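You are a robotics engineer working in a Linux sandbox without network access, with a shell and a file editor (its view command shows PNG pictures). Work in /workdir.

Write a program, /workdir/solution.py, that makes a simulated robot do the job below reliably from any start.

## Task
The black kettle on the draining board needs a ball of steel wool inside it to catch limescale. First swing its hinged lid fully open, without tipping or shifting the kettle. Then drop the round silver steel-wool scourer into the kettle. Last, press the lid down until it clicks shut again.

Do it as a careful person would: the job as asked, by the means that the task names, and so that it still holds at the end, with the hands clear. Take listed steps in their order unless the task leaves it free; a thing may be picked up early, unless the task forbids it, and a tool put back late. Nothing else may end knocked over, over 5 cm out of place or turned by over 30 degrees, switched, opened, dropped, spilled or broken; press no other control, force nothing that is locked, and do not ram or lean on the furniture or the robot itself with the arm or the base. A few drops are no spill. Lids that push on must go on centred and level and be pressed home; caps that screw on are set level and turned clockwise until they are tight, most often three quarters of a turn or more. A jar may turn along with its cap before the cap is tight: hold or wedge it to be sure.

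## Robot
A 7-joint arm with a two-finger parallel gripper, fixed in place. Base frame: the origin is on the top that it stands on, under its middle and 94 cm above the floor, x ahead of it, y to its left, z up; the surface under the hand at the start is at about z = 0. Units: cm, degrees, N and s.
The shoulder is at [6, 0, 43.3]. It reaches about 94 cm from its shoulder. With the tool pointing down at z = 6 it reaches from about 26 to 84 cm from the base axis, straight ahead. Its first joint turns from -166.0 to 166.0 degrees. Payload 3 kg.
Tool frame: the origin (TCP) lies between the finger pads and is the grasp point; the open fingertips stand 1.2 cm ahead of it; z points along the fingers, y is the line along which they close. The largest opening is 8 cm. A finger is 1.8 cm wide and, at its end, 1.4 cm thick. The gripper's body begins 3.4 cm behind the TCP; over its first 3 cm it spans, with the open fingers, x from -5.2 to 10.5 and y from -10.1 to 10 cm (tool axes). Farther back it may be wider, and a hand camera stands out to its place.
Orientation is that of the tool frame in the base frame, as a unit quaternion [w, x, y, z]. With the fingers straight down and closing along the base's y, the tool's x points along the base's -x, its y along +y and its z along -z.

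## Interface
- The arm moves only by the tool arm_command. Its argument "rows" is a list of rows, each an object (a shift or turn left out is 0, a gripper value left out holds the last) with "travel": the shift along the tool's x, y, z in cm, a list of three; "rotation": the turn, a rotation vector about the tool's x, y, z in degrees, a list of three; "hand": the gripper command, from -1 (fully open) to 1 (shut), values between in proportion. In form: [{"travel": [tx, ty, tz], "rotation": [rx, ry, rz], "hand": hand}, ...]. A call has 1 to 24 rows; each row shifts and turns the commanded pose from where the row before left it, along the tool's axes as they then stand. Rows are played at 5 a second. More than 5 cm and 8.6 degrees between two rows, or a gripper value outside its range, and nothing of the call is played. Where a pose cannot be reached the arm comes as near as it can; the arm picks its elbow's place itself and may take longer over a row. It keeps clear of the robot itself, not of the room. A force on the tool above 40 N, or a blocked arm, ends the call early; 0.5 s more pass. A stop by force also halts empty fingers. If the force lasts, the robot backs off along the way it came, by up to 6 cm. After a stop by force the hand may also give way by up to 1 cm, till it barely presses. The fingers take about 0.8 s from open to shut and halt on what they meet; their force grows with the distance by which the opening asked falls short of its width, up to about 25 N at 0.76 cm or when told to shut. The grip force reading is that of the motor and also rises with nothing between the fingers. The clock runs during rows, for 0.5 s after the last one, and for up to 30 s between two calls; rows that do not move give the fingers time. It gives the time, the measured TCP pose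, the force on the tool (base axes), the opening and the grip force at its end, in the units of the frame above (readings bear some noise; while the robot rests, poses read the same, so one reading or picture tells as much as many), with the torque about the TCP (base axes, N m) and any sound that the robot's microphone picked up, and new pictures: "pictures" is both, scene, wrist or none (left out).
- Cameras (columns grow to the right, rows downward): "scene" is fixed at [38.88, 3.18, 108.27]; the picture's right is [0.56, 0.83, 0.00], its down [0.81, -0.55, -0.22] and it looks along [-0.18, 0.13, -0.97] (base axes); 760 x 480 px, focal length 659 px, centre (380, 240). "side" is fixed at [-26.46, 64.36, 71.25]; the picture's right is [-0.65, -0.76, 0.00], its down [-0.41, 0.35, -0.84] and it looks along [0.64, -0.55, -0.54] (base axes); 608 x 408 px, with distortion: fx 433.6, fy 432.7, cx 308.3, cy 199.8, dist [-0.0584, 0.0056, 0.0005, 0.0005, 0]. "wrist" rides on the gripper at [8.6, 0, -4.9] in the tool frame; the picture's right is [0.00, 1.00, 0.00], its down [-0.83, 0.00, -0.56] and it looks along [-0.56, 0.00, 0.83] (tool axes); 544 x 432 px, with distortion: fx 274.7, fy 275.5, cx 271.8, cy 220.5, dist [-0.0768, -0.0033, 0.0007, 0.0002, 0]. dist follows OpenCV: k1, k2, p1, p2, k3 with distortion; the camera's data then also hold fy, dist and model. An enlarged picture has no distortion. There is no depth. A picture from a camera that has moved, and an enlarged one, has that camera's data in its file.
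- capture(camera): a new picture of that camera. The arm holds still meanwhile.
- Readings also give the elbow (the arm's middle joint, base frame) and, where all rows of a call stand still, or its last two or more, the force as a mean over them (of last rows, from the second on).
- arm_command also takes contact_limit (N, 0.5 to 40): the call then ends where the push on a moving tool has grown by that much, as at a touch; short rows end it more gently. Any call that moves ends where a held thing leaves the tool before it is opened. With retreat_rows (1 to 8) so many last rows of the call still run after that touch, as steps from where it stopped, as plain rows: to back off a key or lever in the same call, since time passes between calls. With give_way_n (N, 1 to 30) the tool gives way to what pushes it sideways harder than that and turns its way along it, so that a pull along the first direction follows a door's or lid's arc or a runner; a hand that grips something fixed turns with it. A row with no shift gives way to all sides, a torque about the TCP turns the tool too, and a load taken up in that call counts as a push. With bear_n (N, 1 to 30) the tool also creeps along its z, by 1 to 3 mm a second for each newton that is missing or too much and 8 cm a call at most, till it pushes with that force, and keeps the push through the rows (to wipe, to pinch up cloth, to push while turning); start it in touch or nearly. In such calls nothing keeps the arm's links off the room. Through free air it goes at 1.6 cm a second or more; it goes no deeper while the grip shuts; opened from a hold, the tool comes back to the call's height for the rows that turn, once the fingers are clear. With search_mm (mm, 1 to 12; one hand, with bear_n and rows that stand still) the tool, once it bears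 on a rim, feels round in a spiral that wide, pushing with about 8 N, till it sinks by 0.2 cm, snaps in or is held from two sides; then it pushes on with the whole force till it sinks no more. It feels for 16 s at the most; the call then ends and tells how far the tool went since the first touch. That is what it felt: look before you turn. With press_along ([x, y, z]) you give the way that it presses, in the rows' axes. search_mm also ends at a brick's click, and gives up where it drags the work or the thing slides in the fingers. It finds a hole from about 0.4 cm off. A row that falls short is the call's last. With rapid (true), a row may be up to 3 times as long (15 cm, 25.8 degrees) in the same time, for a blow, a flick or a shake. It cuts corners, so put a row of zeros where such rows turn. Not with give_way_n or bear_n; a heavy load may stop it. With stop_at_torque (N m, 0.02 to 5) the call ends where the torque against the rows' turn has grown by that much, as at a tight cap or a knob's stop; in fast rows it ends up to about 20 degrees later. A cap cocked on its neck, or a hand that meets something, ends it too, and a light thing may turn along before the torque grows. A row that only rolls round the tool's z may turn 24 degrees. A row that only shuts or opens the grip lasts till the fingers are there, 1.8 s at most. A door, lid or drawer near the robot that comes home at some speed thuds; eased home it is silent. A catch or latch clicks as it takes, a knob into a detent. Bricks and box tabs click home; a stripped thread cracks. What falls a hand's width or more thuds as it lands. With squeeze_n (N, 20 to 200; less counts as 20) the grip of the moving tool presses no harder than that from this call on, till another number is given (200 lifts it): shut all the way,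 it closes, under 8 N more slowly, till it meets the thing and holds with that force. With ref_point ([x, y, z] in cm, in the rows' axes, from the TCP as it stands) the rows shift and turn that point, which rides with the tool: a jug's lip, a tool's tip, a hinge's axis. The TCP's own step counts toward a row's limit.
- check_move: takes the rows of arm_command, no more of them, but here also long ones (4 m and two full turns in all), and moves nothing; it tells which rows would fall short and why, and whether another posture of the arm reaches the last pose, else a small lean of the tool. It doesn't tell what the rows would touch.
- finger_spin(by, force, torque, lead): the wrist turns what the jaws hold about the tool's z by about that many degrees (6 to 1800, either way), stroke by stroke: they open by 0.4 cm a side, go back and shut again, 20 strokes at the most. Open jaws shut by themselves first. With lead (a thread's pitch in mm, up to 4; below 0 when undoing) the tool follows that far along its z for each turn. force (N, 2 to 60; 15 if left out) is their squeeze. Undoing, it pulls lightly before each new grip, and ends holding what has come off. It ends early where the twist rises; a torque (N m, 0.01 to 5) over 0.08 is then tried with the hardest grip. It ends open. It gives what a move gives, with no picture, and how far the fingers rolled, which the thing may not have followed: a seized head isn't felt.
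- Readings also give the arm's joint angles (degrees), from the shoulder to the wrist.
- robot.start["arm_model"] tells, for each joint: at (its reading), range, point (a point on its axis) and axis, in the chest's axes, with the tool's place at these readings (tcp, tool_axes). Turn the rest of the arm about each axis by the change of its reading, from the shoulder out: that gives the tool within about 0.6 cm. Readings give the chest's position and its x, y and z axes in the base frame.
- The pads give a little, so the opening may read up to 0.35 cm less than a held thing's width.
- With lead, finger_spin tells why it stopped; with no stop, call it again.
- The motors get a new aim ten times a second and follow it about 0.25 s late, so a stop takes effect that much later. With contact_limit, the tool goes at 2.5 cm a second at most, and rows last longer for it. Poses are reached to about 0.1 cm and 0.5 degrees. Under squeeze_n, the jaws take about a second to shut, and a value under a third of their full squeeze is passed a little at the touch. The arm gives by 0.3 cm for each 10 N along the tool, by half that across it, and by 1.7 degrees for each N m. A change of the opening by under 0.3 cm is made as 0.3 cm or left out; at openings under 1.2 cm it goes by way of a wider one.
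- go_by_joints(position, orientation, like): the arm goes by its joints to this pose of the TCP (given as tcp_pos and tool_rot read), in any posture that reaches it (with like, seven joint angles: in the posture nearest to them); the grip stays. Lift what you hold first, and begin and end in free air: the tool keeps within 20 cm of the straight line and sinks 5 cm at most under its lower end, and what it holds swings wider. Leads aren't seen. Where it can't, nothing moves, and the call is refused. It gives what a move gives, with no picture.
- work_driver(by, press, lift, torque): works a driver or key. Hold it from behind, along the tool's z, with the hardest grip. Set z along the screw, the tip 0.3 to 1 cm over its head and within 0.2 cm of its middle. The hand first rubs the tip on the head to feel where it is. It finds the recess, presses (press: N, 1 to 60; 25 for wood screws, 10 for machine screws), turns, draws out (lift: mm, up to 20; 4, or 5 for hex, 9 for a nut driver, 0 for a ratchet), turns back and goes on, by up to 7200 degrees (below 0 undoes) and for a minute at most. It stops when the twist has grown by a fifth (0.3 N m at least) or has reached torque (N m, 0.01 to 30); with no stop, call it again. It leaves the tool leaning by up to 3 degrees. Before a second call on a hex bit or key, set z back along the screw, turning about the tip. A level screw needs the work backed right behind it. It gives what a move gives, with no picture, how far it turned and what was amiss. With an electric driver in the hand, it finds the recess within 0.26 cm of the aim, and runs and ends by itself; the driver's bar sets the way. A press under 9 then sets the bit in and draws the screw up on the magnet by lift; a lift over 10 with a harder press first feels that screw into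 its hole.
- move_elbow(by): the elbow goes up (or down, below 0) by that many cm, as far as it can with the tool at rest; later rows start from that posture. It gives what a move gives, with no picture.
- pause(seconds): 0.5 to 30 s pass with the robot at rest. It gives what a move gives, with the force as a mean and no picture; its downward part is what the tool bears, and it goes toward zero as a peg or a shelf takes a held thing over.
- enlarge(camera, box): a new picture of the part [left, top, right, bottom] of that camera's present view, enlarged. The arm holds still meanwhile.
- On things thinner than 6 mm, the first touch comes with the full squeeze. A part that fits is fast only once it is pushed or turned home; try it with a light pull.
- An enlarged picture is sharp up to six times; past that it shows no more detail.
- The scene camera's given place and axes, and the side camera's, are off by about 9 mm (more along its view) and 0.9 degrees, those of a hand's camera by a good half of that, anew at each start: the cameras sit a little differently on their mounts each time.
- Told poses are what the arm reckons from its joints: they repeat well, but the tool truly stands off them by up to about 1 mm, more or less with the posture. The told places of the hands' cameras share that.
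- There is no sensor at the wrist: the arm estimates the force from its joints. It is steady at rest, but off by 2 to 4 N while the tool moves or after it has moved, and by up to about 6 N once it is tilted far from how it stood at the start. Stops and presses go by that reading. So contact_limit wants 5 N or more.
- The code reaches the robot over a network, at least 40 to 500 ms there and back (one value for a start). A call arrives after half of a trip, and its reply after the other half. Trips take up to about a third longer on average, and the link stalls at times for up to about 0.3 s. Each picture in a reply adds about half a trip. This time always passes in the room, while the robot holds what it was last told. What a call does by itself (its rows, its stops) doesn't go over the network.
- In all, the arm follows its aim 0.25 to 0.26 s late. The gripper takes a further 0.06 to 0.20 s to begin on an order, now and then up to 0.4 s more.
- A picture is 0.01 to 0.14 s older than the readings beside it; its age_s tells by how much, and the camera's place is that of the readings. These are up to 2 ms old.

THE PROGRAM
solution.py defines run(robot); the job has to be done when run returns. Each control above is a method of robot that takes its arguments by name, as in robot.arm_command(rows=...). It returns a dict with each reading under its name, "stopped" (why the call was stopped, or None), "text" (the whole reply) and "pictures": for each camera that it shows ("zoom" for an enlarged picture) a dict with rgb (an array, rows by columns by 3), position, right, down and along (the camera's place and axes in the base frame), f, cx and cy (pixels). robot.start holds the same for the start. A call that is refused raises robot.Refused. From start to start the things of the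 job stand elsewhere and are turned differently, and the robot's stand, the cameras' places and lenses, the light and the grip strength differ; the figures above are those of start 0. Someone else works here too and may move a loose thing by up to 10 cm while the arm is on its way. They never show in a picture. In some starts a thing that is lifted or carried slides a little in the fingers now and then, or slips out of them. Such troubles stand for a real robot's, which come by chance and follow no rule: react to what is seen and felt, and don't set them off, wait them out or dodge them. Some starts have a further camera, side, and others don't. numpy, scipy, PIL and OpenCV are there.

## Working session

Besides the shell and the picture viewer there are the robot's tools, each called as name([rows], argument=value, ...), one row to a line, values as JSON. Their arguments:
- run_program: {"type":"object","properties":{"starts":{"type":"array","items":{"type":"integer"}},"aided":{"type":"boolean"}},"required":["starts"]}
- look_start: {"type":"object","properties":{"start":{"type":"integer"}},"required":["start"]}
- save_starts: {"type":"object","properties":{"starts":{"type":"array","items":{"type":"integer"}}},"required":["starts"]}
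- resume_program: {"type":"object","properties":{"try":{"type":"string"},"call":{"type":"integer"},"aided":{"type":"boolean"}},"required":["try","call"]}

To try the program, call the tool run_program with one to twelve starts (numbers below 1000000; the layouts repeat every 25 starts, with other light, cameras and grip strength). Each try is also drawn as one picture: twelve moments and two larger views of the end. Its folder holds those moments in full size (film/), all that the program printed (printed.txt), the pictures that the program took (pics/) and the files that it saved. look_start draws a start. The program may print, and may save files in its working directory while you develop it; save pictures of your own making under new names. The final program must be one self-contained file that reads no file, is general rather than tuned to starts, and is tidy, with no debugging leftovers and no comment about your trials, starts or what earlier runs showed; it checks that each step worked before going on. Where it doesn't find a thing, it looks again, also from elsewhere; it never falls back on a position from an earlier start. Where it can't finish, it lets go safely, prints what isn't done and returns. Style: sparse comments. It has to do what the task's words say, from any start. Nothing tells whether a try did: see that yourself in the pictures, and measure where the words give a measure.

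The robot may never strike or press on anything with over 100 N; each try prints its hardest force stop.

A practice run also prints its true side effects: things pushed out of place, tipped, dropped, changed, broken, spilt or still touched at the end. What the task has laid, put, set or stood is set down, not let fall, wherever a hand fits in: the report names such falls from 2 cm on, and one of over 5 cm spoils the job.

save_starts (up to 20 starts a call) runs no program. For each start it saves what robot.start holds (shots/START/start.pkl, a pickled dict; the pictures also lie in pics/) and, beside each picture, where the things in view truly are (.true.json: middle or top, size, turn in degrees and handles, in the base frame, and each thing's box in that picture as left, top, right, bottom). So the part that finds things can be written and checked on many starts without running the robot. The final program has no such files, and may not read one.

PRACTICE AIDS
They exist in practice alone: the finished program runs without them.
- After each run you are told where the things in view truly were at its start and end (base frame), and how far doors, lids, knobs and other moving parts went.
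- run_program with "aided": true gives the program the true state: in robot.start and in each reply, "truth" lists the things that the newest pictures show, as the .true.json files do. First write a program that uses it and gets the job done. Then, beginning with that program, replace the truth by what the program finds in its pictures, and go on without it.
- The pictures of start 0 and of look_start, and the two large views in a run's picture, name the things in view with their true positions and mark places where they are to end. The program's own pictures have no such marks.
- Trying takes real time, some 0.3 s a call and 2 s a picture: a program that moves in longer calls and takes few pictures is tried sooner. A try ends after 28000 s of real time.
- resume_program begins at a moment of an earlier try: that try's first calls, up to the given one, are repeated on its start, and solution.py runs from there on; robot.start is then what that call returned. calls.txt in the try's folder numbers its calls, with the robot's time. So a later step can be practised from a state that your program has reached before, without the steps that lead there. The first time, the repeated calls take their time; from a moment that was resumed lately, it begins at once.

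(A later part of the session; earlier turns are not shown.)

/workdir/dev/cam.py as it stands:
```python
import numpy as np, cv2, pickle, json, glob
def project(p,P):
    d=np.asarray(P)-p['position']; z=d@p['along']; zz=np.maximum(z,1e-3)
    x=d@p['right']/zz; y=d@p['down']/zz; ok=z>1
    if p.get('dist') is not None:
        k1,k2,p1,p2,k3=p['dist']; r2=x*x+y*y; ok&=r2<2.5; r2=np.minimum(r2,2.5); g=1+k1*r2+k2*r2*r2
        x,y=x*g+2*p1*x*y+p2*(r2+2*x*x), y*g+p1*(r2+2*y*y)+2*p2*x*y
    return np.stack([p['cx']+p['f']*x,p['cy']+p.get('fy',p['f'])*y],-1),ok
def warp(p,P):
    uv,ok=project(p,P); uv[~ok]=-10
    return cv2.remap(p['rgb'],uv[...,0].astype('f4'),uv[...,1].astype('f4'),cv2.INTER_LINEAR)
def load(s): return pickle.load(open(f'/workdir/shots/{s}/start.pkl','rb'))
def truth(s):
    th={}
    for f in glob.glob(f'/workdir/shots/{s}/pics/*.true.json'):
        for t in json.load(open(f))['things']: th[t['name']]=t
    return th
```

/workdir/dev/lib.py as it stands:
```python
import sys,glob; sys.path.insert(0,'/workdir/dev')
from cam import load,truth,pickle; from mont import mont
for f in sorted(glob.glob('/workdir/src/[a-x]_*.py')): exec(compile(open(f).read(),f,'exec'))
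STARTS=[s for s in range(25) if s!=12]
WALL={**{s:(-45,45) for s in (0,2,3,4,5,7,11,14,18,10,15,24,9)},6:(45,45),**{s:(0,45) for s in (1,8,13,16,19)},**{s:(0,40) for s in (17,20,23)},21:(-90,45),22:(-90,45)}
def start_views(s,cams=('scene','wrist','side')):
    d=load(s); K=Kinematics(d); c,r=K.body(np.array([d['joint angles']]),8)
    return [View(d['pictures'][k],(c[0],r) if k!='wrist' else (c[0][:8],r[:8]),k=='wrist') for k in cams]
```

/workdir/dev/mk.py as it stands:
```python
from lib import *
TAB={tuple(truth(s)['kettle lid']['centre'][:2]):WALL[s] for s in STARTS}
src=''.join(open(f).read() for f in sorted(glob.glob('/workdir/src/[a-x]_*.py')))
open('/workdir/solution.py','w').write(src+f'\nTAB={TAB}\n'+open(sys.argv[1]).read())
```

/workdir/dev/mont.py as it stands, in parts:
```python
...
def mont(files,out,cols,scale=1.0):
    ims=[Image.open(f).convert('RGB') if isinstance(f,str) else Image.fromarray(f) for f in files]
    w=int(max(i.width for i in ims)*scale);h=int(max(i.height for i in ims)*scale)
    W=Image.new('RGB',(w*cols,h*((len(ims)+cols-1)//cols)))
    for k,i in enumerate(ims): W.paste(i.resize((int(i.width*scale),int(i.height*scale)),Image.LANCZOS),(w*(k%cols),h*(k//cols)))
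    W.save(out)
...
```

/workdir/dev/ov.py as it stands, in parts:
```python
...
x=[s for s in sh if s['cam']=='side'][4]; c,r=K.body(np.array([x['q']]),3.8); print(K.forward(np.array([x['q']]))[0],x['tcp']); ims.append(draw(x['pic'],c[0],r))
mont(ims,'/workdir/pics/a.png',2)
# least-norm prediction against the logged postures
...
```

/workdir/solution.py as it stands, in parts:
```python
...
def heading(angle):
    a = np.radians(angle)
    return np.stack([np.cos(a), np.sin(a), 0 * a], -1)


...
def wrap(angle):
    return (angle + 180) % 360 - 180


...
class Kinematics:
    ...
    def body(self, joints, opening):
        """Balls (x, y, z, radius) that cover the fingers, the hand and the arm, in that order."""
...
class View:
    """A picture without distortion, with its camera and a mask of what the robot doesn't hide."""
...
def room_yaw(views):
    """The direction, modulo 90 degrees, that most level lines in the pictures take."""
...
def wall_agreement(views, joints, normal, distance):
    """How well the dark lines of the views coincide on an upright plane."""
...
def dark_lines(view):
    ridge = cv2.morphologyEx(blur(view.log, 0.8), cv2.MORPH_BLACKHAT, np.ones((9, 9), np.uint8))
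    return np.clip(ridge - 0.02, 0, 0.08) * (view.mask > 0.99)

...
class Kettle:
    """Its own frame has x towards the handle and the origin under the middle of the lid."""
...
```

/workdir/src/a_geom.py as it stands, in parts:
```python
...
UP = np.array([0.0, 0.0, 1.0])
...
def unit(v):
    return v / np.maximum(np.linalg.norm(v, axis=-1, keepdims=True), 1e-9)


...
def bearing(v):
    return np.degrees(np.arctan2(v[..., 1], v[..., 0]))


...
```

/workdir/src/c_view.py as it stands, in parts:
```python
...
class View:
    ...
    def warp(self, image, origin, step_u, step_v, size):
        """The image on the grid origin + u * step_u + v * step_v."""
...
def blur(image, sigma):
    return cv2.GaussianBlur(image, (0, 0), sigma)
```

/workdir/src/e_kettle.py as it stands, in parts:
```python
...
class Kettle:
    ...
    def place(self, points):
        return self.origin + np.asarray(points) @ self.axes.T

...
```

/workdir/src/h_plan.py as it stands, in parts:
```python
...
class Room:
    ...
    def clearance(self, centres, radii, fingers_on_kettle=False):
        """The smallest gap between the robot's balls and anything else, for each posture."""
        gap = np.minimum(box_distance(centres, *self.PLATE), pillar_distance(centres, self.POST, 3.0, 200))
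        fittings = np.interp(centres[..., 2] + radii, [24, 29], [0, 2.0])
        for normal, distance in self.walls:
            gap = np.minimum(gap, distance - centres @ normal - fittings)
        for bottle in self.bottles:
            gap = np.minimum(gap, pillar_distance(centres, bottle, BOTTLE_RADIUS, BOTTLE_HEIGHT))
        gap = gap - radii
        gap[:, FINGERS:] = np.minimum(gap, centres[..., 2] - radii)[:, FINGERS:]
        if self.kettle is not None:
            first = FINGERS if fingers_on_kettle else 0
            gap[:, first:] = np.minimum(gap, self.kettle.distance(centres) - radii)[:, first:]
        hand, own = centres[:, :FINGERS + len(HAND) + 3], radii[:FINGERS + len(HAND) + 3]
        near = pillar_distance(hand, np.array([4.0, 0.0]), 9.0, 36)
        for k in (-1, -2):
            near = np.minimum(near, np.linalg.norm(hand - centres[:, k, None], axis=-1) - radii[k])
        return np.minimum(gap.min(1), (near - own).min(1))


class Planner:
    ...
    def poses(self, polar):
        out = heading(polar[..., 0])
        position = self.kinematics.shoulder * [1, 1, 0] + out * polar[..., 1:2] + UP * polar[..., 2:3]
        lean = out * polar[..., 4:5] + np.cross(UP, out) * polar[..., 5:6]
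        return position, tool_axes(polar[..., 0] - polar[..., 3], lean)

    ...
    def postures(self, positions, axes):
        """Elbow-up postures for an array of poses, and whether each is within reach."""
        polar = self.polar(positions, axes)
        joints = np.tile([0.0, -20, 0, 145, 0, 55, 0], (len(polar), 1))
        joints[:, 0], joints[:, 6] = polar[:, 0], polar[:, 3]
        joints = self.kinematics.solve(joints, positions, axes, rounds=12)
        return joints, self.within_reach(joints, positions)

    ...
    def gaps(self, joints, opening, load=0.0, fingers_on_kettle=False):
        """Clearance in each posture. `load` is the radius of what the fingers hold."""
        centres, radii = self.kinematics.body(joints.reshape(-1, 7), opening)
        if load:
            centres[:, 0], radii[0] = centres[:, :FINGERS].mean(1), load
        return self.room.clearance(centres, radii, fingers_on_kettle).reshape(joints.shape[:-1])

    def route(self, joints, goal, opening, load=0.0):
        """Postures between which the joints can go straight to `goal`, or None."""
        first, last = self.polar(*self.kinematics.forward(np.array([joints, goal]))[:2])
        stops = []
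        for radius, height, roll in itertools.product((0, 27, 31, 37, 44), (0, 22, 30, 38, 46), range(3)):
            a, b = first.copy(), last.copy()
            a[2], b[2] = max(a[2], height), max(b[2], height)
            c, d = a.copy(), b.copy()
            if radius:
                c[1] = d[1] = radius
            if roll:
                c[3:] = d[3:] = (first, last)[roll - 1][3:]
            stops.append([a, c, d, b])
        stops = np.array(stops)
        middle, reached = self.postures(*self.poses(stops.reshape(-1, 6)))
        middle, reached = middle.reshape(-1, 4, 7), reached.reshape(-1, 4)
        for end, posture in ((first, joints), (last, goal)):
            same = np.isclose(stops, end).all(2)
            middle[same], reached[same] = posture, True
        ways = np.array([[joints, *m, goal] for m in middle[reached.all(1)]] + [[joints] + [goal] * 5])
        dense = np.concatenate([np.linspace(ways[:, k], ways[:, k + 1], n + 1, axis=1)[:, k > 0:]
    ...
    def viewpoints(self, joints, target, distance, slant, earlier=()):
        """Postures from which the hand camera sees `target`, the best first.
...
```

run_program(starts=[25,28,32,38,41,42,44,49,35,43], aided=true)

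```text
start 25: the program ran to its end; ended at 30 s after 24 calls; force stops 0; side effects: none; picture: runs/009_start25/film.png
truly, at the start (base frame, cm): kettle lid middle [36.1, 10.0, 19.9], turned to -0.0 degrees (shut 0.0, open 82.0); steel scourer middle [29.1, 42.3, 1.8], turned 0.0 degrees; kettle middle [34.9, 12.6, 9.8], turned 118.0 degrees; kitchen light switch middle [58.4, -3.1, 34.1], turned to 5.0 degrees (shut -5.0, open 5.0); washing-up liquid bottle flip lid middle [41.7, 42.7, 20.6], turned to 176.0 degrees (shut 0.0, open 185.0); washing-up liquid bottle cap middle [43.5, 45.0, 20.3], turned -39.0 degrees; kettle switch middle [42.3, 19.1, 2.2], turned to -0.0 degrees (shut 0.0, open 14.0)
truly, at the end (base frame, cm): kettle lid middle [36.1, 10.0, 19.9], turned to -0.0 degrees (shut 0.0, open 82.0); steel scourer middle [29.1, 42.3, 1.8], turned 0.0 degrees; kettle middle [34.9, 12.6, 9.8], turned 118.0 degrees; washing-up liquid bottle flip lid middle [41.7, 42.7, 20.6], turned to 176.0 degrees (shut 0.0, open 185.0); washing-up liquid bottle cap middle [43.5, 45.0, 20.3], turned -39.0 degrees; washing-up liquid bottle middle [43.5, 45.0, 10.2], turned -39.0 degrees; kettle switch middle [42.3, 19.1, 2.2], turned to -0.0 degrees (shut 0.0, open 14.0)
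truly, parts that move: kettle lid turns from 0 (shut) to 82 (open) degrees: -0 at the start, -0 to -0 on the way, -0 at the end; kitchen light switch turns from -5 (shut) to 5 (open) degrees: 5 at the start, 5 to 5 on the way, 5 at the end; washing-up liquid bottle flip lid turns from 0 (shut) to 185 (open) degrees: 176 at the start, 176 to 176 on the way, 176 at the end; kettle switch turns from 0 (shut) to 14 (open) degrees: -0 at the start, -0 to -0 on the way, -0 at the end
cpu 2.999814869

start 28: the program ran to its end; ended at 30 s after 24 calls; force stops 0; side effects: none; picture: runs/009_start28/film.png
truly, at the start (base frame, cm): kettle lid middle [45.4, 4.6, 19.9], turned to -0.0 degrees (shut 0.0, open 82.0); steel scourer middle [26.7, 37.6, 1.8], turned -35.0 degrees; kettle middle [47.8, 3.2, 9.8], turned -29.0 degrees; kitchen light switch middle [58.4, -3.1, 34.1], turned to 5.0 degrees (shut -5.0, open 5.0)
truly, at the end (base frame, cm): kettle lid middle [45.4, 4.6, 19.9], turned to -0.0 degrees (shut 0.0, open 82.0); steel scourer middle [26.7, 37.6, 1.8], turned -35.0 degrees; kettle middle [47.8, 3.2, 9.8], turned -29.0 degrees; washing-up liquid bottle flip lid middle [47.9, 36.6, 20.6], turned to 176.0 degrees (shut 0.0, open 185.0); washing-up liquid bottle cap middle [49.7, 38.8, 20.3], turned -39.0 degrees; washing-up liquid bottle middle [49.7, 38.8, 10.2], turned -39.0 degrees
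truly, parts that move: kettle lid turns from 0 (shut) to 82 (open) degrees: -0 at the start, -0 to -0 on the way, -0 at the end; kitchen light switch turns from -5 (shut) to 5 (open) degrees: 5 at the start, 5 to 5 on the way, 5 at the end; washing-up liquid bottle flip lid turns from 0 (shut) to 185 (open) degrees: 176 at the start, 176 to 176 on the way, 176 at the end; kettle switch turns from 0 (shut) to 14 (open) degrees: -0 at the start, -0 to -0 on the way, -0 at the end
cpu 3.011955418

start 32: the program ran to its end; ended at 32 s after 24 calls; force stops 0; side effects: none; picture: runs/009_start32/film.png
truly, at the start (base frame, cm): kettle lid middle [60.1, 14.6, 19.9], turned to -0.0 degrees (shut 0.0, open 82.0); steel scourer middle [33.2, 27.2, 1.8], turned 162.0 degrees; kettle middle [57.7, 16.1, 9.8], turned 149.0 degrees; kitchen light switch middle [58.4, -3.1, 34.1], turned to 5.0 degrees (shut -5.0, open 5.0); washing-up liquid bottle flip lid middle [57.8, 34.3, 20.6], turned to 176.0 degrees (shut 0.0, open 185.0); washing-up liquid bottle cap middle [59.6, 36.6, 20.3], turned -39.0 degrees
truly, at the end (base frame, cm): kettle lid middle [60.1, 14.6, 19.9], turned to -0.0 degrees (shut 0.0, open 82.0); steel scourer middle [33.2, 27.2, 1.8], turned 162.0 degrees; kettle middle [57.7, 16.1, 9.8], turned 149.0 degrees; washing-up liquid bottle flip lid middle [57.8, 34.3, 20.6], turned to 176.0 degrees (shut 0.0, open 185.0); washing-up liquid bottle cap middle [59.6, 36.6, 20.3], turned -39.0 degrees; washing-up liquid bottle middle [59.6, 36.6, 10.2], turned -39.0 degrees; kettle switch middle [60.6, 25.6, 2.2], turned to -0.0 degrees (shut 0.0, open 14.0); kitchen light switch middle [58.4, -3.1, 34.1], turned to 5.0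 degrees (shut -5.0, open 5.0)
truly, parts that move: kettle lid turns from 0 (shut) to 82 (open) degrees: -0 at the start, -0 to -0 on the way, -0 at the end; kitchen light switch turns from -5 (shut) to 5 (open) degrees: 5 at the start, 5 to 5 on the way, 5 at the end; washing-up liquid bottle flip lid turns from 0 (shut) to 185 (open) degrees: 176 at the start, 176 to 176 on the way, 176 at the end; tap lever turns from 0 (shut) to 26 (open) degrees: -0 at the start, -0 to -0 on the way, -0 at the end; tap temperature swivel turns from -45 (shut) to 45 (open) degrees: 0 at the start, 0 to 0 on the way, 0 at the end; kettle switch turns from 0 (shut) to 14 (open) degrees: -0 at the start, -0 to -0 on the way, -0 at the end; tap spout turns from -75 (shut) to 75 (open) degrees: -27.8 at the start, -27.8 to -27.8 on the way, -27.8 at the end
cpu 3.161544039

start 38: the program ran to its end; ended at 36 s after 25 calls; force stops 0; side effects: none; picture: runs/009_start38/film.png
truly, at the start (base frame, cm): kettle lid middle [34.9, 21.5, 19.9], turned to -0.0 degrees (shut 0.0, open 82.0); steel scourer middle [2.6, 29.5, 1.8], turned -25.0 degrees; kettle middle [32.8, 19.6, 9.8], turned -136.0 degrees; kitchen light switch middle [43.5, 39.1, 34.1], turned to 5.0 degrees (shut -5.0, open 5.0)
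truly, at the end (base frame, cm): kettle lid middle [34.9, 21.5, 19.9], turned to -0.0 degrees (shut 0.0, open 82.0); steel scourer middle [2.6, 29.5, 1.8], turned -25.0 degrees; kettle middle [32.8, 19.6, 9.8], turned -136.0 degrees; washing-up liquid bottle flip lid middle [16.6, 53.9, 20.6], turned to 176.0 degrees (shut 0.0, open 185.0); washing-up liquid bottle cap middle [16.3, 56.8, 20.3], turned 6.0 degrees; washing-up liquid bottle middle [16.3, 56.8, 10.2], turned 6.0 degrees; kettle switch middle [24.4, 24.9, 2.2], turned to -0.0 degrees (shut 0.0, open 14.0); kitchen light switch middle [43.5, 39.1, 34.1], turned to 5.0 degrees (shut -5.0, open 5.0)
truly, parts that move: kettle lid turns from 0 (shut) to 82 (open) degrees: -0 at the start, -0 to -0 on the way, -0 at the end; kitchen light switch turns from -5 (shut) to 5 (open) degrees: 5 at the start, 5 to 5 on the way, 5 at the end; washing-up liquid bottle flip lid turns from 0 (shut) to 185 (open) degrees: 176 at the start, 176 to 176 on the way, 176 at the end; kettle switch turns from 0 (shut) to 14 (open) degrees: -0 at the start, -0 to -0 on the way, -0 at the end
cpu 3.24627783

start 41: the program ran to its end; ended at 29 s after 24 calls; force stops 0; side effects: none; picture: runs/009_start41/film.png
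truly, at the start (base frame, cm): kettle lid middle [23.0, 24.2, 19.9], turned to -0.0 degrees (shut 0.0, open 82.0); steel scourer middle [22.4, 38.2, 1.8], turned -91.0 degrees; kettle middle [25.8, 24.3, 9.8], turned 3.0 degrees; washing-up liquid bottle flip lid middle [16.6, 56.5, 20.6], turned to 176.0 degrees (shut 0.0, open 185.0); washing-up liquid bottle cap middle [16.3, 59.4, 20.3], turned 6.0 degrees; kitchen light switch middle [43.5, 39.1, 34.1], turned to 5.0 degrees (shut -5.0, open 5.0); washing-up liquid bottle middle [16.3, 59.4, 10.2], turned 6.0 degrees
truly, at the end (base frame, cm): kettle lid middle [23.0, 24.2, 19.9], turned to -0.0 degrees (shut 0.0, open 82.0); steel scourer middle [22.4, 38.2, 1.8], turned -91.0 degrees; kettle middle [25.8, 24.3, 9.8], turned 3.0 degrees; washing-up liquid bottle flip lid middle [16.6, 56.5, 20.6], turned to 176.0 degrees (shut 0.0, open 185.0); washing-up liquid bottle cap middle [16.3, 59.4, 20.3], turned 6.0 degrees; washing-up liquid bottle middle [16.3, 59.4, 10.2], turned 6.0 degrees; kitchen light switch middle [43.5, 39.1, 34.1], turned to 5.0 degrees (shut -5.0, open 5.0); kettle switch middle [28.8, 14.8, 2.2], turned to -0.0 degrees (shut 0.0, open 14.0)
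truly, parts that move: kettle lid turns from 0 (shut) to 82 (open) degrees: -0 at the start, -0 to -0 on the way, -0 at the end; washing-up liquid bottle flip lid turns from 0 (shut) to 185 (open) degrees: 176 at the start, 176 to 176 on the way, 176 at the end; kitchen light switch turns from -5 (shut) to 5 (open) degrees: 5 at the start, 5 to 5 on the way, 5 at the end; kettle switch turns from 0 (shut) to 14 (open) degrees: -0 at the start, -0 to -0 on the way, -0 at the end
cpu 3.137975388

start 42: the program ran to its end; ended at 28 s after 24 calls; force stops 0; side effects: none; picture: runs/009_start42/film.png
truly, at the start (base frame, cm): kettle lid middle [23.7, 33.3, 19.9], turned to -0.0 degrees (shut 0.0, open 82.0); steel scourer middle [11.4, 61.8, 1.8], turned 2.0 degrees; kettle middle [26.5, 33.9, 9.8], turned 13.0 degrees; kitchen light switch middle [38.5, 44.1, 34.1], turned to 5.0 degrees (shut -5.0, open 5.0); washing-up liquid bottle flip lid middle [1.1, 64.7, 20.6], turned to 176.0 degrees (shut 0.0, open 185.0); washing-up liquid bottle cap middle [0.8, 67.6, 20.3], turned 6.0 degrees; washing-up liquid bottle middle [0.8, 67.6, 10.2], turned 6.0 degrees
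truly, at the end (base frame, cm): kettle lid middle [23.7, 33.3, 19.9], turned to -0.0 degrees (shut 0.0, open 82.0); steel scourer middle [11.4, 61.8, 1.8], turned 2.0 degrees; kettle middle [26.5, 33.9, 9.8], turned 13.0 degrees; washing-up liquid bottle flip lid middle [1.1, 64.7, 20.6], turned to 176.0 degrees (shut 0.0, open 185.0); washing-up liquid bottle cap middle [0.8, 67.6, 20.3], turned 6.0 degrees; washing-up liquid bottle middle [0.8, 67.6, 10.2], turned 6.0 degrees; kitchen light switch middle [38.5, 44.1, 34.1], turned to 5.0 degrees (shut -5.0, open 5.0); tap spout middle [21.9, 97.1, 19.8], turned to -27.8 degrees (shut -75.0, open 75.0); kettle switch middle [31.1, 25.1, 2.2], turned to -0.0 degrees (shut 0.0, open 14.0)
truly, parts that move: kettle lid turns from 0 (shut) to 82 (open) degrees: -0 at the start, -0 to -0 on the way, -0 at the end; kitchen light switch turns from -5 (shut) to 5 (open) degrees: 5 at the start, 5 to 5 on the way, 5 at the end; washing-up liquid bottle flip lid turns from 0 (shut) to 185 (open) degrees: 176 at the start, 176 to 176 on the way, 176 at the end; kettle switch turns from 0 (shut) to 14 (open) degrees: -0 at the start, -0 to -0 on the way, -0 at the end; tap spout turns from -75 (shut) to 75 (open) degrees: -27.8 at the start, -27.8 to -27.8 on the way, -27.8 at the end
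cpu 2.95875598

start 44: the program ran to its end; ended at 31 s after 24 calls; force stops 0; side effects: none; picture: runs/009_start44/film.png
truly, at the start (base frame, cm): kettle lid middle [29.0, 17.8, 19.9], turned to -0.0 degrees (shut 0.0, open 82.0); steel scourer middle [8.2, 34.9, 1.8], turned 2.0 degrees; kettle middle [30.0, 15.2, 9.8], turned -67.0 degrees; kitchen light switch middle [43.5, 39.1, 34.1], turned to 5.0 degrees (shut -5.0, open 5.0)
truly, at the end (base frame, cm): kettle lid middle [29.0, 17.8, 19.9], turned to -0.0 degrees (shut 0.0, open 82.0); steel scourer middle [8.2, 34.9, 1.8], turned 2.0 degrees; kettle middle [30.0, 15.2, 9.8], turned -67.0 degrees; kettle switch middle [22.1, 9.2, 2.2], turned to -0.0 degrees (shut 0.0, open 14.0); washing-up liquid bottle flip lid middle [16.6, 64.2, 20.6], turned to 176.0 degrees (shut 0.0, open 185.0); washing-up liquid bottle cap middle [16.3, 67.1, 20.3], turned 6.0 degrees; washing-up liquid bottle middle [16.3, 67.1, 10.2], turned 6.0 degrees; kitchen light switch middle [43.5, 39.1, 34.1], turned to 5.0 degrees (shut -5.0, open 5.0)
truly, parts that move: kettle lid turns from 0 (shut) to 82 (open) degrees: -0 at the start, -0 to -0 on the way, -0 at the end; kitchen light switch turns from -5 (shut) to 5 (open) degrees: 5 at the start, 5 to 5 on the way, 5 at the end; kettle switch turns from 0 (shut) to 14 (open) degrees: -0 at the start, -0 to -0 on the way, -0 at the end; washing-up liquid bottle flip lid turns from 0 (shut) to 185 (open) degrees: 176 at the start, 176 to 176 on the way, 176 at the end
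cpu 2.880572719

start 49: the program ran to its end; ended at 21 s after 16 calls; force stops 0; side effects: none; picture: runs/009_start49/film.png
truly, at the start (base frame, cm): kettle lid middle [0.7, -26.8, 19.9], turned to -0.0 degrees (shut 0.0, open 82.0); steel scourer middle [33.2, 20.5, 1.8], turned -162.0 degrees; kettle middle [-1.2, -28.8, 9.8], turned -133.0 degrees
truly, at the end (base frame, cm): kettle lid middle [0.7, -26.8, 19.9], turned to -0.0 degrees (shut 0.0, open 82.0); steel scourer middle [33.2, 20.5, 1.8], turned -162.0 degrees; kettle middle [-1.2, -28.8, 9.8], turned -133.0 degrees; kitchen light switch middle [37.2, -24.3, 34.1], turned to 5.0 degrees (shut -5.0, open 5.0); kettle switch middle [-9.9, -24.0, 2.2], turned to -0.0 degrees (shut 0.0, open 14.0)
truly, parts that move: kettle lid turns from 0 (shut) to 82 (open) degrees: -0 at the start, -0 to -0 on the way, -0 at the end; kettle switch turns from 0 (shut) to 14 (open) degrees: -0 at the start, -0 to -0 on the way, -0 at the end; kitchen light switch turns from -5 (shut) to 5 (open) degrees: 5 at the start, 5 to 5 on the way, 5 at the end
no view sfar
no view scourer
cpu 3.93743535

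start 35: the program ran to its end; ended at 23 s after 17 calls; force stops 0; side effects: none; picture: runs/009_start35/film.png
truly, at the start (base frame, cm): kettle lid middle [14.4, -32.3, 19.9], turned to -0.0 degrees (shut 0.0, open 82.0); steel scourer middle [38.3, 1.3, 1.8], turned 178.0 degrees; kettle middle [11.6, -32.4, 9.8], turned -177.0 degrees; kitchen light switch middle [37.2, -24.3, 34.1], turned to 5.0 degrees (shut -5.0, open 5.0)
truly, at the end (base frame, cm): kettle lid middle [14.4, -32.3, 19.9], turned to -0.0 degrees (shut 0.0, open 82.0); steel scourer middle [38.3, 1.3, 1.8], turned 178.0 degrees; kettle middle [11.6, -32.4, 9.8], turned -177.0 degrees; kitchen light switch middle [37.2, -24.3, 34.1], turned to 5.0 degrees (shut -5.0, open 5.0); kettle switch middle [8.7, -22.8, 2.2], turned to -0.0 degrees (shut 0.0, open 14.0)
truly, parts that move: kettle lid turns from 0 (shut) to 82 (open) degrees: -0 at the start, -0 to -0 on the way, -0 at the end; kitchen light switch turns from -5 (shut) to 5 (open) degrees: 5 at the start, 5 to 5 on the way, 5 at the end; kettle switch turns from 0 (shut) to 14 (open) degrees: -0 at the start, -0 to -0 on the way, -0 at the end
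no view sfar
no view scourer
cpu 4.171130269

start 43: the program ran to its end; ended at 39 s after 24 calls; force stops 0; side effects: none; picture: runs/009_start43/film.png
truly, at the start (base frame, cm): kettle lid middle [59.6, 17.7, 19.9], turned to -0.0 degrees (shut 0.0, open 82.0); steel scourer middle [37.8, 50.8, 1.8], turned 44.0 degrees; kettle middle [56.9, 18.4, 9.8], turned 166.0 degrees; washing-up liquid bottle flip lid middle [59.9, 36.5, 20.6], turned to 176.0 degrees (shut 0.0, open 185.0); washing-up liquid bottle cap middle [61.7, 38.7, 20.3], turned -39.0 degrees
truly, at the end (base frame, cm): kettle lid middle [59.6, 17.7, 19.9], turned to -0.0 degrees (shut 0.0, open 82.0); steel scourer middle [37.8, 50.8, 1.8], turned 44.0 degrees; kettle middle [56.9, 18.4, 9.8], turned 166.0 degrees; washing-up liquid bottle flip lid middle [59.9, 36.5, 20.6], turned to 176.0 degrees (shut 0.0, open 185.0); washing-up liquid bottle cap middle [61.7, 38.7, 20.3], turned -39.0 degrees; washing-up liquid bottle middle [61.7, 38.7, 10.2], turned -39.0 degrees; kettle switch middle [56.9, 28.4, 2.2], turned to -0.0 degrees (shut 0.0, open 14.0); tap spout middle [84.1, 46.2, 19.8], turned to -27.8 degrees (shut -75.0, open 75.0); tap lever middle [82.2, 39.9, 31.0], turned to -0.0 degrees (shut 0.0, open 26.0)
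truly, parts that move: kettle lid turns from 0 (shut) to 82 (open) degrees: -0 at the start, -0 to -0 on the way, -0 at the end; washing-up liquid bottle flip lid turns from 0 (shut) to 185 (open) degrees: 176 at the start, 176 to 176 on the way, 176 at the end; kitchen light switch turns from -5 (shut) to 5 (open) degrees: 5 at the start, 5 to 5 on the way, 5 at the end; tap lever turns from 0 (shut) to 26 (open) degrees: -0 at the start, -0 to -0 on the way, -0 at the end; tap temperature swivel turns from -45 (shut) to 45 (open) degrees: 0 at the start, 0 to 0 on the way, 0 at the end; kettle switch turns from 0 (shut) to 14 (open) degrees: -0 at the start, -0 to -0 on the way, -0 at the end; tap spout turns from -75 (shut) to 75 (open) degrees: -27.8 at the start, -27.8 to -27.8 on the way, -27.8 at the end
cpu 3.07825297
```

```bash
cd /workdir
python3 - <<'E'
s=open('/workdir/src/h_plan.py').read()
s=s.replace("""itertools.product((0, 27, 31, 37, 44), (0, 22, 30, 38, 46), range(3)):""","""itertools.product((0, 27, 30, 34, 42), (0, 22, 34, 42, 50), rolls):""")
s=s.replace("""        stops = []
""","""        stops, rolls = [], (None, first[3:], last[3:], [0, 0, 0], [-180, 0, 0])
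""")
s=s.replace("""            if roll:
                c[3:] = d[3:] = (first, last)[roll - 1][3:]
""","""            if roll is not None:
                c[3:] = d[3:] = roll
""")
open('/workdir/src/h_plan.py','w').write(s)
E
cat >> dev/lib.py <<'E'
RUNS=sorted(glob.glob('/workdir/runs/00[89]_*/shots.pkl'))
def load_run(f):
    d=pickle.load(open(f,'rb')); s=int(f.split('start')[1].split('/')[0]); K=Kinematics(d['start']); out=[]
    def mk(cam,pic,rd,tag):
        c,r=K.body(np.array([rd['joint angles']]),rd['gripper_width']); n=8 if cam=='wrist' else len(r)
        v=View(pic,(c[0,:n],r[:n]),cam=='wrist'); v.tag=tag; v.cam=cam; v.reading=rd; return v
    out=[mk(k,p,d['start'],'start') for k,p in d['start']['pictures'].items()]
    out+=[mk(x['cam'],x['pic'],x['reading'],x['tag']) for x in d['shots']]
    T=dict(truth(s%25)); T.update(d['shots'][-1]['truth'])
    return s,out,T,K
E
cat > dev/t_wall.py <<'E'
from lib import *
import time
for f in RUNS:
    s,A,T,K=load_run(f); out=[]
    for sel in (lambda v:v.tag in('start','first') and v.cam=='wrist', lambda v:v.tag in('start','first') and v.cam!='side', lambda v:v.cam=='wrist'):
        V=[v for v in A if sel(v)]; t=time.time(); y=room_yaw(V); J=[dark_lines(v) for v in V]; D=np.arange(25,100,1.0); res=[]
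        for k in range(4):
            sc=np.array([wall_agreement(V,J,heading(y+90*k),d) for d in D]); i=sc.argmax(); far=abs(D-D[i])>4
            res.append((round(float(sc[i])),float(wrap(y+90*k)),int(D[i]),round(float(sc[far].max()))))
        out.append(' '.join(map(str,sorted(res)[::-1][:2])))
    print(s,WALL[s%25],' | '.join(out),round(time.time()-t,1))
    if s in (49,35):
        room=Room(); room.walls=[(heading(-45.),45)]; c=T['kettle lid']['centre']; room.kettle=Kettle(c[0],c[1],T['kettle']['yaw']); P=Planner(K,room); q=np.array(A[-1].reading['joint angles'])
        for g in P.viewpoints(q,np.array(T['steel scourer']['centre']),42,20)[:1]: r=P.route(q,g,8); print(q.round(),g.round(),r if r is None else r.round())
E
cd dev; python3 t_wall.py
```

```text
22 (-90, 45) (119, -90.75, 44, 31) (43, -0.75, 49, 39) | (150, -90.75, 44, 38) (48, -0.75, 71, 43) | (509, -90.5, 45, 186) (149, -0.5, 46, 122) 2.5
6 (45, 45) (146, 45.75, 43, 102) (89, -44.25, 69, 87) | (154, 45.25, 45, 111) (142, -44.75, 63, 100) | (517, 45.75, 44, 166) (204, -44.25, 66, 181) 2.5
9 (-45, 45) (123, -45.5, 45, 71) (46, -135.5, 66, 17) | (152, -45.5, 44, 73) (69, -135.5, 66, 21) | (1136, -45.75, 45, 235) (133, -135.75, 67, 76) 2.5
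25 (-45, 45) (124, -44.5, 43, 85) (63, 45.5, 56, 54) | (120, -44.5, 43, 72) (55, 45.5, 54, 49) | (430, -44.75, 44, 109) (134, 45.25, 64, 121) 2.2
28 (-45, 45) (129, -45.0, 45, 78) (60, 45.0, 32, 55) | (165, -45.25, 44, 69) (59, 44.75, 34, 50) | (298, -45.0, 45, 131) (140, 45.0, 63, 135) 2.4
32 (-45, 45) (101, -45.5, 44, 78) (70, 44.5, 91, 68) | (135, -45.0, 46, 82) (73, 45.0, 82, 70) | (412, -45.5, 44, 94) (120, 44.5, 70, 119) 2.2
35 (-45, 45) (122, -45.5, 45, 72) (50, 44.5, 35, 49) | (144, -45.25, 44, 67) (54, 44.75, 35, 52) | (462, -45.25, 45, 74) (94, 44.75, 35, 92) 1.7
[ -82.  -48.   -8.  160.    4.   66. -124.] [  4. -68.  -2. 170.   2.  77. -72.] None
38 (0, 45) (133, 0.75, 45, 82) (78, 90.75, 40, 75) | (158, 0.5, 46, 65) (98, 90.5, 39, 89) | (527, 0.75, 45, 174) (203, 90.75, 25, 172) 2.4
41 (0, 45) (127, 0.25, 45, 93) (53, 90.25, 55, 46) | (188, 0.5, 45, 95) (68, 90.5, 54, 45) | (715, 0.25, 45, 260) (158, 90.25, 59, 127) 2.4
42 (0, 40) (127, -0.25, 39, 67) (52, 89.75, 60, 40) | (146, -0.25, 39, 73) (52, 89.75, 60, 40) | (488, -0.25, 40, 298) (135, 89.75, 61, 83) 2.4
43 (-45, 45) (91, -45.0, 45, 76) (68, 45.0, 84, 63) | (100, -45.0, 45, 80) (68, 45.0, 84, 63) | (509, -45.0, 45, 92) (169, 45.0, 86, 140) 2.3
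44 (0, 45) (127, 0.25, 45, 45) (73, 90.25, 30, 69) | (154, 0.0, 45, 43) (71, 90.0, 29, 69) | (344, 0.25, 45, 94) (166, 90.25, 25, 166) 2.5
49 (-45, 45) (127, -44.25, 44, 66) (24, 45.75, 54, 23) | (102, -44.5, 45, 57) (38, -134.5, 52, 25) | (550, -44.25, 44, 85) (158, -134.25, 57, 55) 2.0
[-89. -38.  -2. 157.  -1.  63.  42.] [ 47. -40.   2. 165.  -3.  53.  19.] None
```

```bash
cd /workdir/dev; cat > t_plate.py <<'E'
from lib import *
V=[v for s in STARTS for v in start_views(s,('scene','side'))]
c=0.1; ims=[]
def avg(z,V,fn):
    g=(np.array([-30,-25,z*1.]),np.array([c,0,0]),np.array([0,c,0]),(550,550)); a=0;m=0
    for v in V:
        k=v.warp(v.mask,*g); a=a+v.warp(fn(v),*g)*k; m=m+k
    return a/(m+1e-3)
def show(a):
    im=cv2.cvtColor(np.clip(a*255,0,255).astype('u1'),cv2.COLOR_GRAY2RGB)
    for x in range(-25,25,5):
        for y in range(-20,30,5): cv2.circle(im,(int((x+30)/c),int((y+25)/c)),1,(255,0,0),-1)
        cv2.putText(im,str(x),(int((x+30)/c)-8,12),0,.4,(255,0,0)); cv2.putText(im,str(x+5),(0,int((x+30)/c)+4),0,.4,(255,0,0))
    return im
dark=lambda v:(v.grey<np.percentile(v.grey,60)*0.55).astype('f4')
a=avg(10,V[::2],dark); ims.append(show(a))
for name,prof,off in (('x',a[150:220].mean(0),-30),('x',a[420:460].mean(0),-30),('y',a[:,150:230].mean(1),-25),('y',a[:,380:440].mean(1),-25)):
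    g=np.gradient(prof); print(name,g.argmax()*c+off,g.argmin()*c+off)
def blue(v):
    r=v.rgb.astype('f4')+5; q=np.log(r[...,2]/r[...,0]); return (blur(q,1)-np.median(q)>0.2).astype('f4')
for z in (30,60):
    a=avg(z,V,blue); ims.append(show(a/a.max())); y,x=np.nonzero(a>a.max()*.85); print(z,x.mean()*c-30,y.mean()*c-25,a.max())
mont(ims,'/workdir/pics/a.png',3,0.8)
E
python3 t_plate.py
```

```text
x -20.299999999999997 15.0
x -21.0 15.100000000000001
y -11.6 21.300000000000004
y -13.7 23.5
30 -17.1007326007326 18.42600732600733 0.91996324
60 -18.075 17.825000000000003 0.99984396
```

View /workdir/pics/a.png

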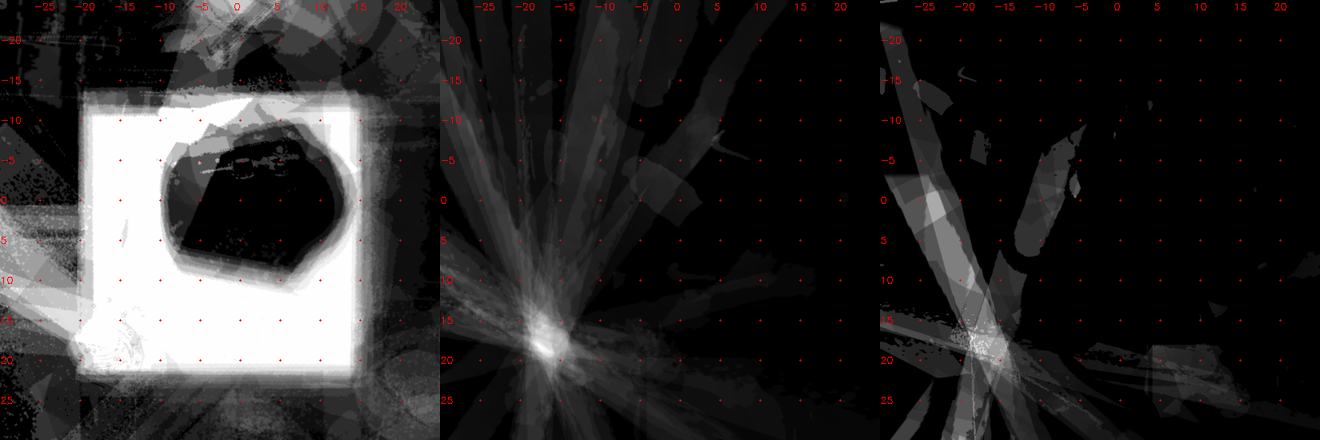

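```bash
cd /workdir; sed -i -e 's/PLATE = .*/PLATE = ([-20.5, -13.0, 6.5], [15.2, 22.3, 10.2])/' -e 's/POST = .*/POST = np.array([-17.0, 18.0])/' -e 's/self.POST, 3.0, 200/self.POST, 2.7, 200/' src/h_plan.py
cd dev; cat > t_route.py <<'E'
from lib import *
for f in RUNS:
    if not any(k in f for k in ('start49','start35')): continue
    s,A,T,K=load_run(f)
    room=Room(); room.walls=[(heading(-45.),45)]; c=T['kettle lid']['centre']; room.kettle=Kettle(c[0],c[1],T['kettle']['yaw']); P=Planner(K,room); q=np.array(A[-1].reading['joint angles'])
    for g in P.viewpoints(q,np.array(T['steel scourer']['centre']),42,20)[:3]: r=P.route(q,g,8); print(q.round(),g.round(),r if r is None else r.round())
for r in (27,30,33,36):
    for z in (28,34,42):
        pol=np.array([[az,r,z,0,0,0] for az in range(-85,0,10)],float); j,ok=P.postures(*P.poses(pol)); print(r,z,ok.all(),j[0,[1,3]].round(),P.gaps(j,8).round(1))
E
python3 t_route.py
```

```text
[ -82.  -48.   -8.  160.    4.   66. -124.] [  4. -68.  -2. 170.   2.  77. -72.] None
[ -82.  -48.   -8.  160.    4.   66. -124.] [  18.  -42.   12.  165.  -18.   56. -166.] None
[ -82.  -48.   -8.  160.    4.   66. -124.] [  22.  -25.   -3.  150.    5.   54. -147.] None
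[-89. -38.  -2. 157.  -1.  63.  42.] [ 47. -40.   2. 165.  -3.  53.  19.] None
[-89. -38.  -2. 157.  -1.  63.  42.] [ 23. -19.   4. 147.  -7.  54. -71.] None
[-89. -38.  -2. 157.  -1.  63.  42.] [ 18. -37.  -3. 155.   5.  62. -27.] None
27 28 False [-36. 178.] [3.8 6.1 6.9 5.1 3.9 3.7 4.5 6.3 6.9]
27 34 False [-47. 174.] [ 7.3  4.6  2.6  1.7  0.2 -0.2  1.3  2.1  3.7]
27 42 True [-54. 165.] [ 7.2  3.7  0.7 -1.1 -1.6 -2.1 -1.2 -0.2  2.4]
30 28 False [-29. 173.] [5.3 5.2 4.3 4.2 3.7 4.2 4.3 5.2 7.1]
30 34 True [-39. 169.] [7.1 5.2 4.3 4.2 2.9 2.7 3.7 5.2 6.3]
30 42 True [-46. 161.] [7.1 4.8 2.9 2.1 0.5 0.1 1.6 2.5 4. ]
33 28 True [-22. 168.] [4.8 2.6 1.4 1.2 0.7 1.2 1.4 2.6 4.8]
33 34 True [-32. 164.] [4.8 2.6 1.4 1.2 0.7 1.2 1.4 2.6 4.8]
33 42 True [-39. 157.] [4.8 2.6 1.4 1.2 0.7 1.2 1.4 2.6 4.8]
36 28 True [-17. 163.] [ 2.5 -0.  -1.4 -1.7 -2.3 -1.7 -1.4 -0.   2.5]
36 34 True [-26. 159.] [ 2.5 -0.  -1.4 -1.7 -2.3 -1.7 -1.4 -0.   2.5]
36 42 True [-33. 152.] [ 2.5 -0.  -1.4 -1.7 -2.3 -1.7 -1.4 -0.   2.5]
```

```bash
cd /workdir; python3 - <<'E'
s=open('/workdir/src/h_plan.py').read()
s=s.replace("""            if radius:
                c[1] = d[1] = radius
""","""            if radius:
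                c[1] = d[1] = radius
            if height:
                c[2] = d[2] = height
""").replace("(0, 22, 34, 42, 50)","(0, 22, 33, 38, 46)")
open('/workdir/src/h_plan.py','w').write(s)
E
cd dev; python3 t_route.py | head -12; cat >> lib.py <<'E'
def true_kettle(T):
    L=T['kettle lid']; c=np.array(L['centre']); v=(np.array(L['pivot'])-c)+(np.array(T['kettle']['handles'][0])-np.array(L['handles'][0]))
    return Kettle(c[0],c[1],float(bearing(v)))
E
cat > t_shape.py <<'E'
from lib import *
c=0.05
D=[(true_kettle(T),v) for s,A,T,K in map(load_run,RUNS) for v in A]+[(true_kettle(truth(s)),v) for s in STARTS for v in start_views(s)]
def avg(o,u,w,size,sel):
    a=0;m=0;n=0
    for k,v in D:
        d=unit((v.position-k.origin-[0,0,15])@k.axes)
        if not sel(v,d): continue
        g=(k.place(o),k.axes@u*c,k.axes@w*c,size); kk=v.warp(v.mask,*g); im=v.warp(v.grey,*g).astype('f4'); a=a+np.clip(im/np.percentile(v.grey,70),0,1)*kk; m=m+kk; n+=1
    print(n); return cv2.cvtColor((np.sqrt(a/(m+1e-3))*255).astype('u1'),cv2.COLOR_GRAY2RGB)
def grid(im,x0,y0,sy):
    for x in range(-10,16,2):
        cv2.putText(im,str(x),(int((x-x0)/c)-5,10),0,.35,(255,0,0))
        for y in range(-12,26,2):
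            cv2.circle(im,(int((x-x0)/c),int(sy*(y-y0)/c)),1,(255,0,0),-1); cv2.putText(im,str(y),(0,int(sy*(y-y0)/c)+3),0,.35,(255,0,0))
    return im
X,Y=np.eye(3)[:2]
a=grid(avg([-11,-12,19.7],X,Y,(540,500),lambda v,d:getattr(v,'tag','')=='kettle'),-11,-12,1)
b=grid(avg([-11,0,24],X,-UP,(540,500),lambda v,d:abs(d[1])>0.55),-11,24,-1)
e=grid(avg([0,-11,24],Y,-UP,(540,500),lambda v,d:abs(d[0])>0.55 and abs(d[1])<.35),-11,24,-1)
mont([a,b,e],'/workdir/pics/a.png',3,1)
E
python3 t_shape.py
```

```text
[ -82.  -48.   -8.  160.    4.   66. -124.] [  4. -68.  -2. 170.   2.  77. -72.] [[-85. -38.  -0. 170.  -0.  48.  -0.]
 [  5. -38.  -0. 170.  -0.  48.  -0.]
 [  4. -68.  -2. 170.   2.  77. -72.]]
[ -82.  -48.   -8.  160.    4.   66. -124.] [  18.  -42.   12.  165.  -18.   56. -166.] [[ -85.  -38.   -0.  170.   -0.   48.   -0.]
 [  19.  -38.   -0.  170.   -0.   48.   -0.]
 [  18.  -42.   12.  165.  -18.   56. -166.]]
[ -82.  -48.   -8.  160.    4.   66. -124.] [  22.  -25.   -3.  150.    5.   54. -147.] [[ -85.  -38.   -0.  170.   -0.   48.   -0.]
 [  21.  -38.   -0.  170.   -0.   48.   -0.]
 [  22.  -25.   -3.  150.    5.   54. -147.]]
[-89. -38.  -2. 157.  -1.  63.  42.] [ 47. -40.   2. 165.  -3.  53.  19.] [[-91. -38.   0. 170.  -0.  48.   0.]
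 [ 47. -38.   0. 170.  -0.  48.   0.]
 [ 47. -40.   2. 165.  -3.  53.  19.]]
52
40
36
```

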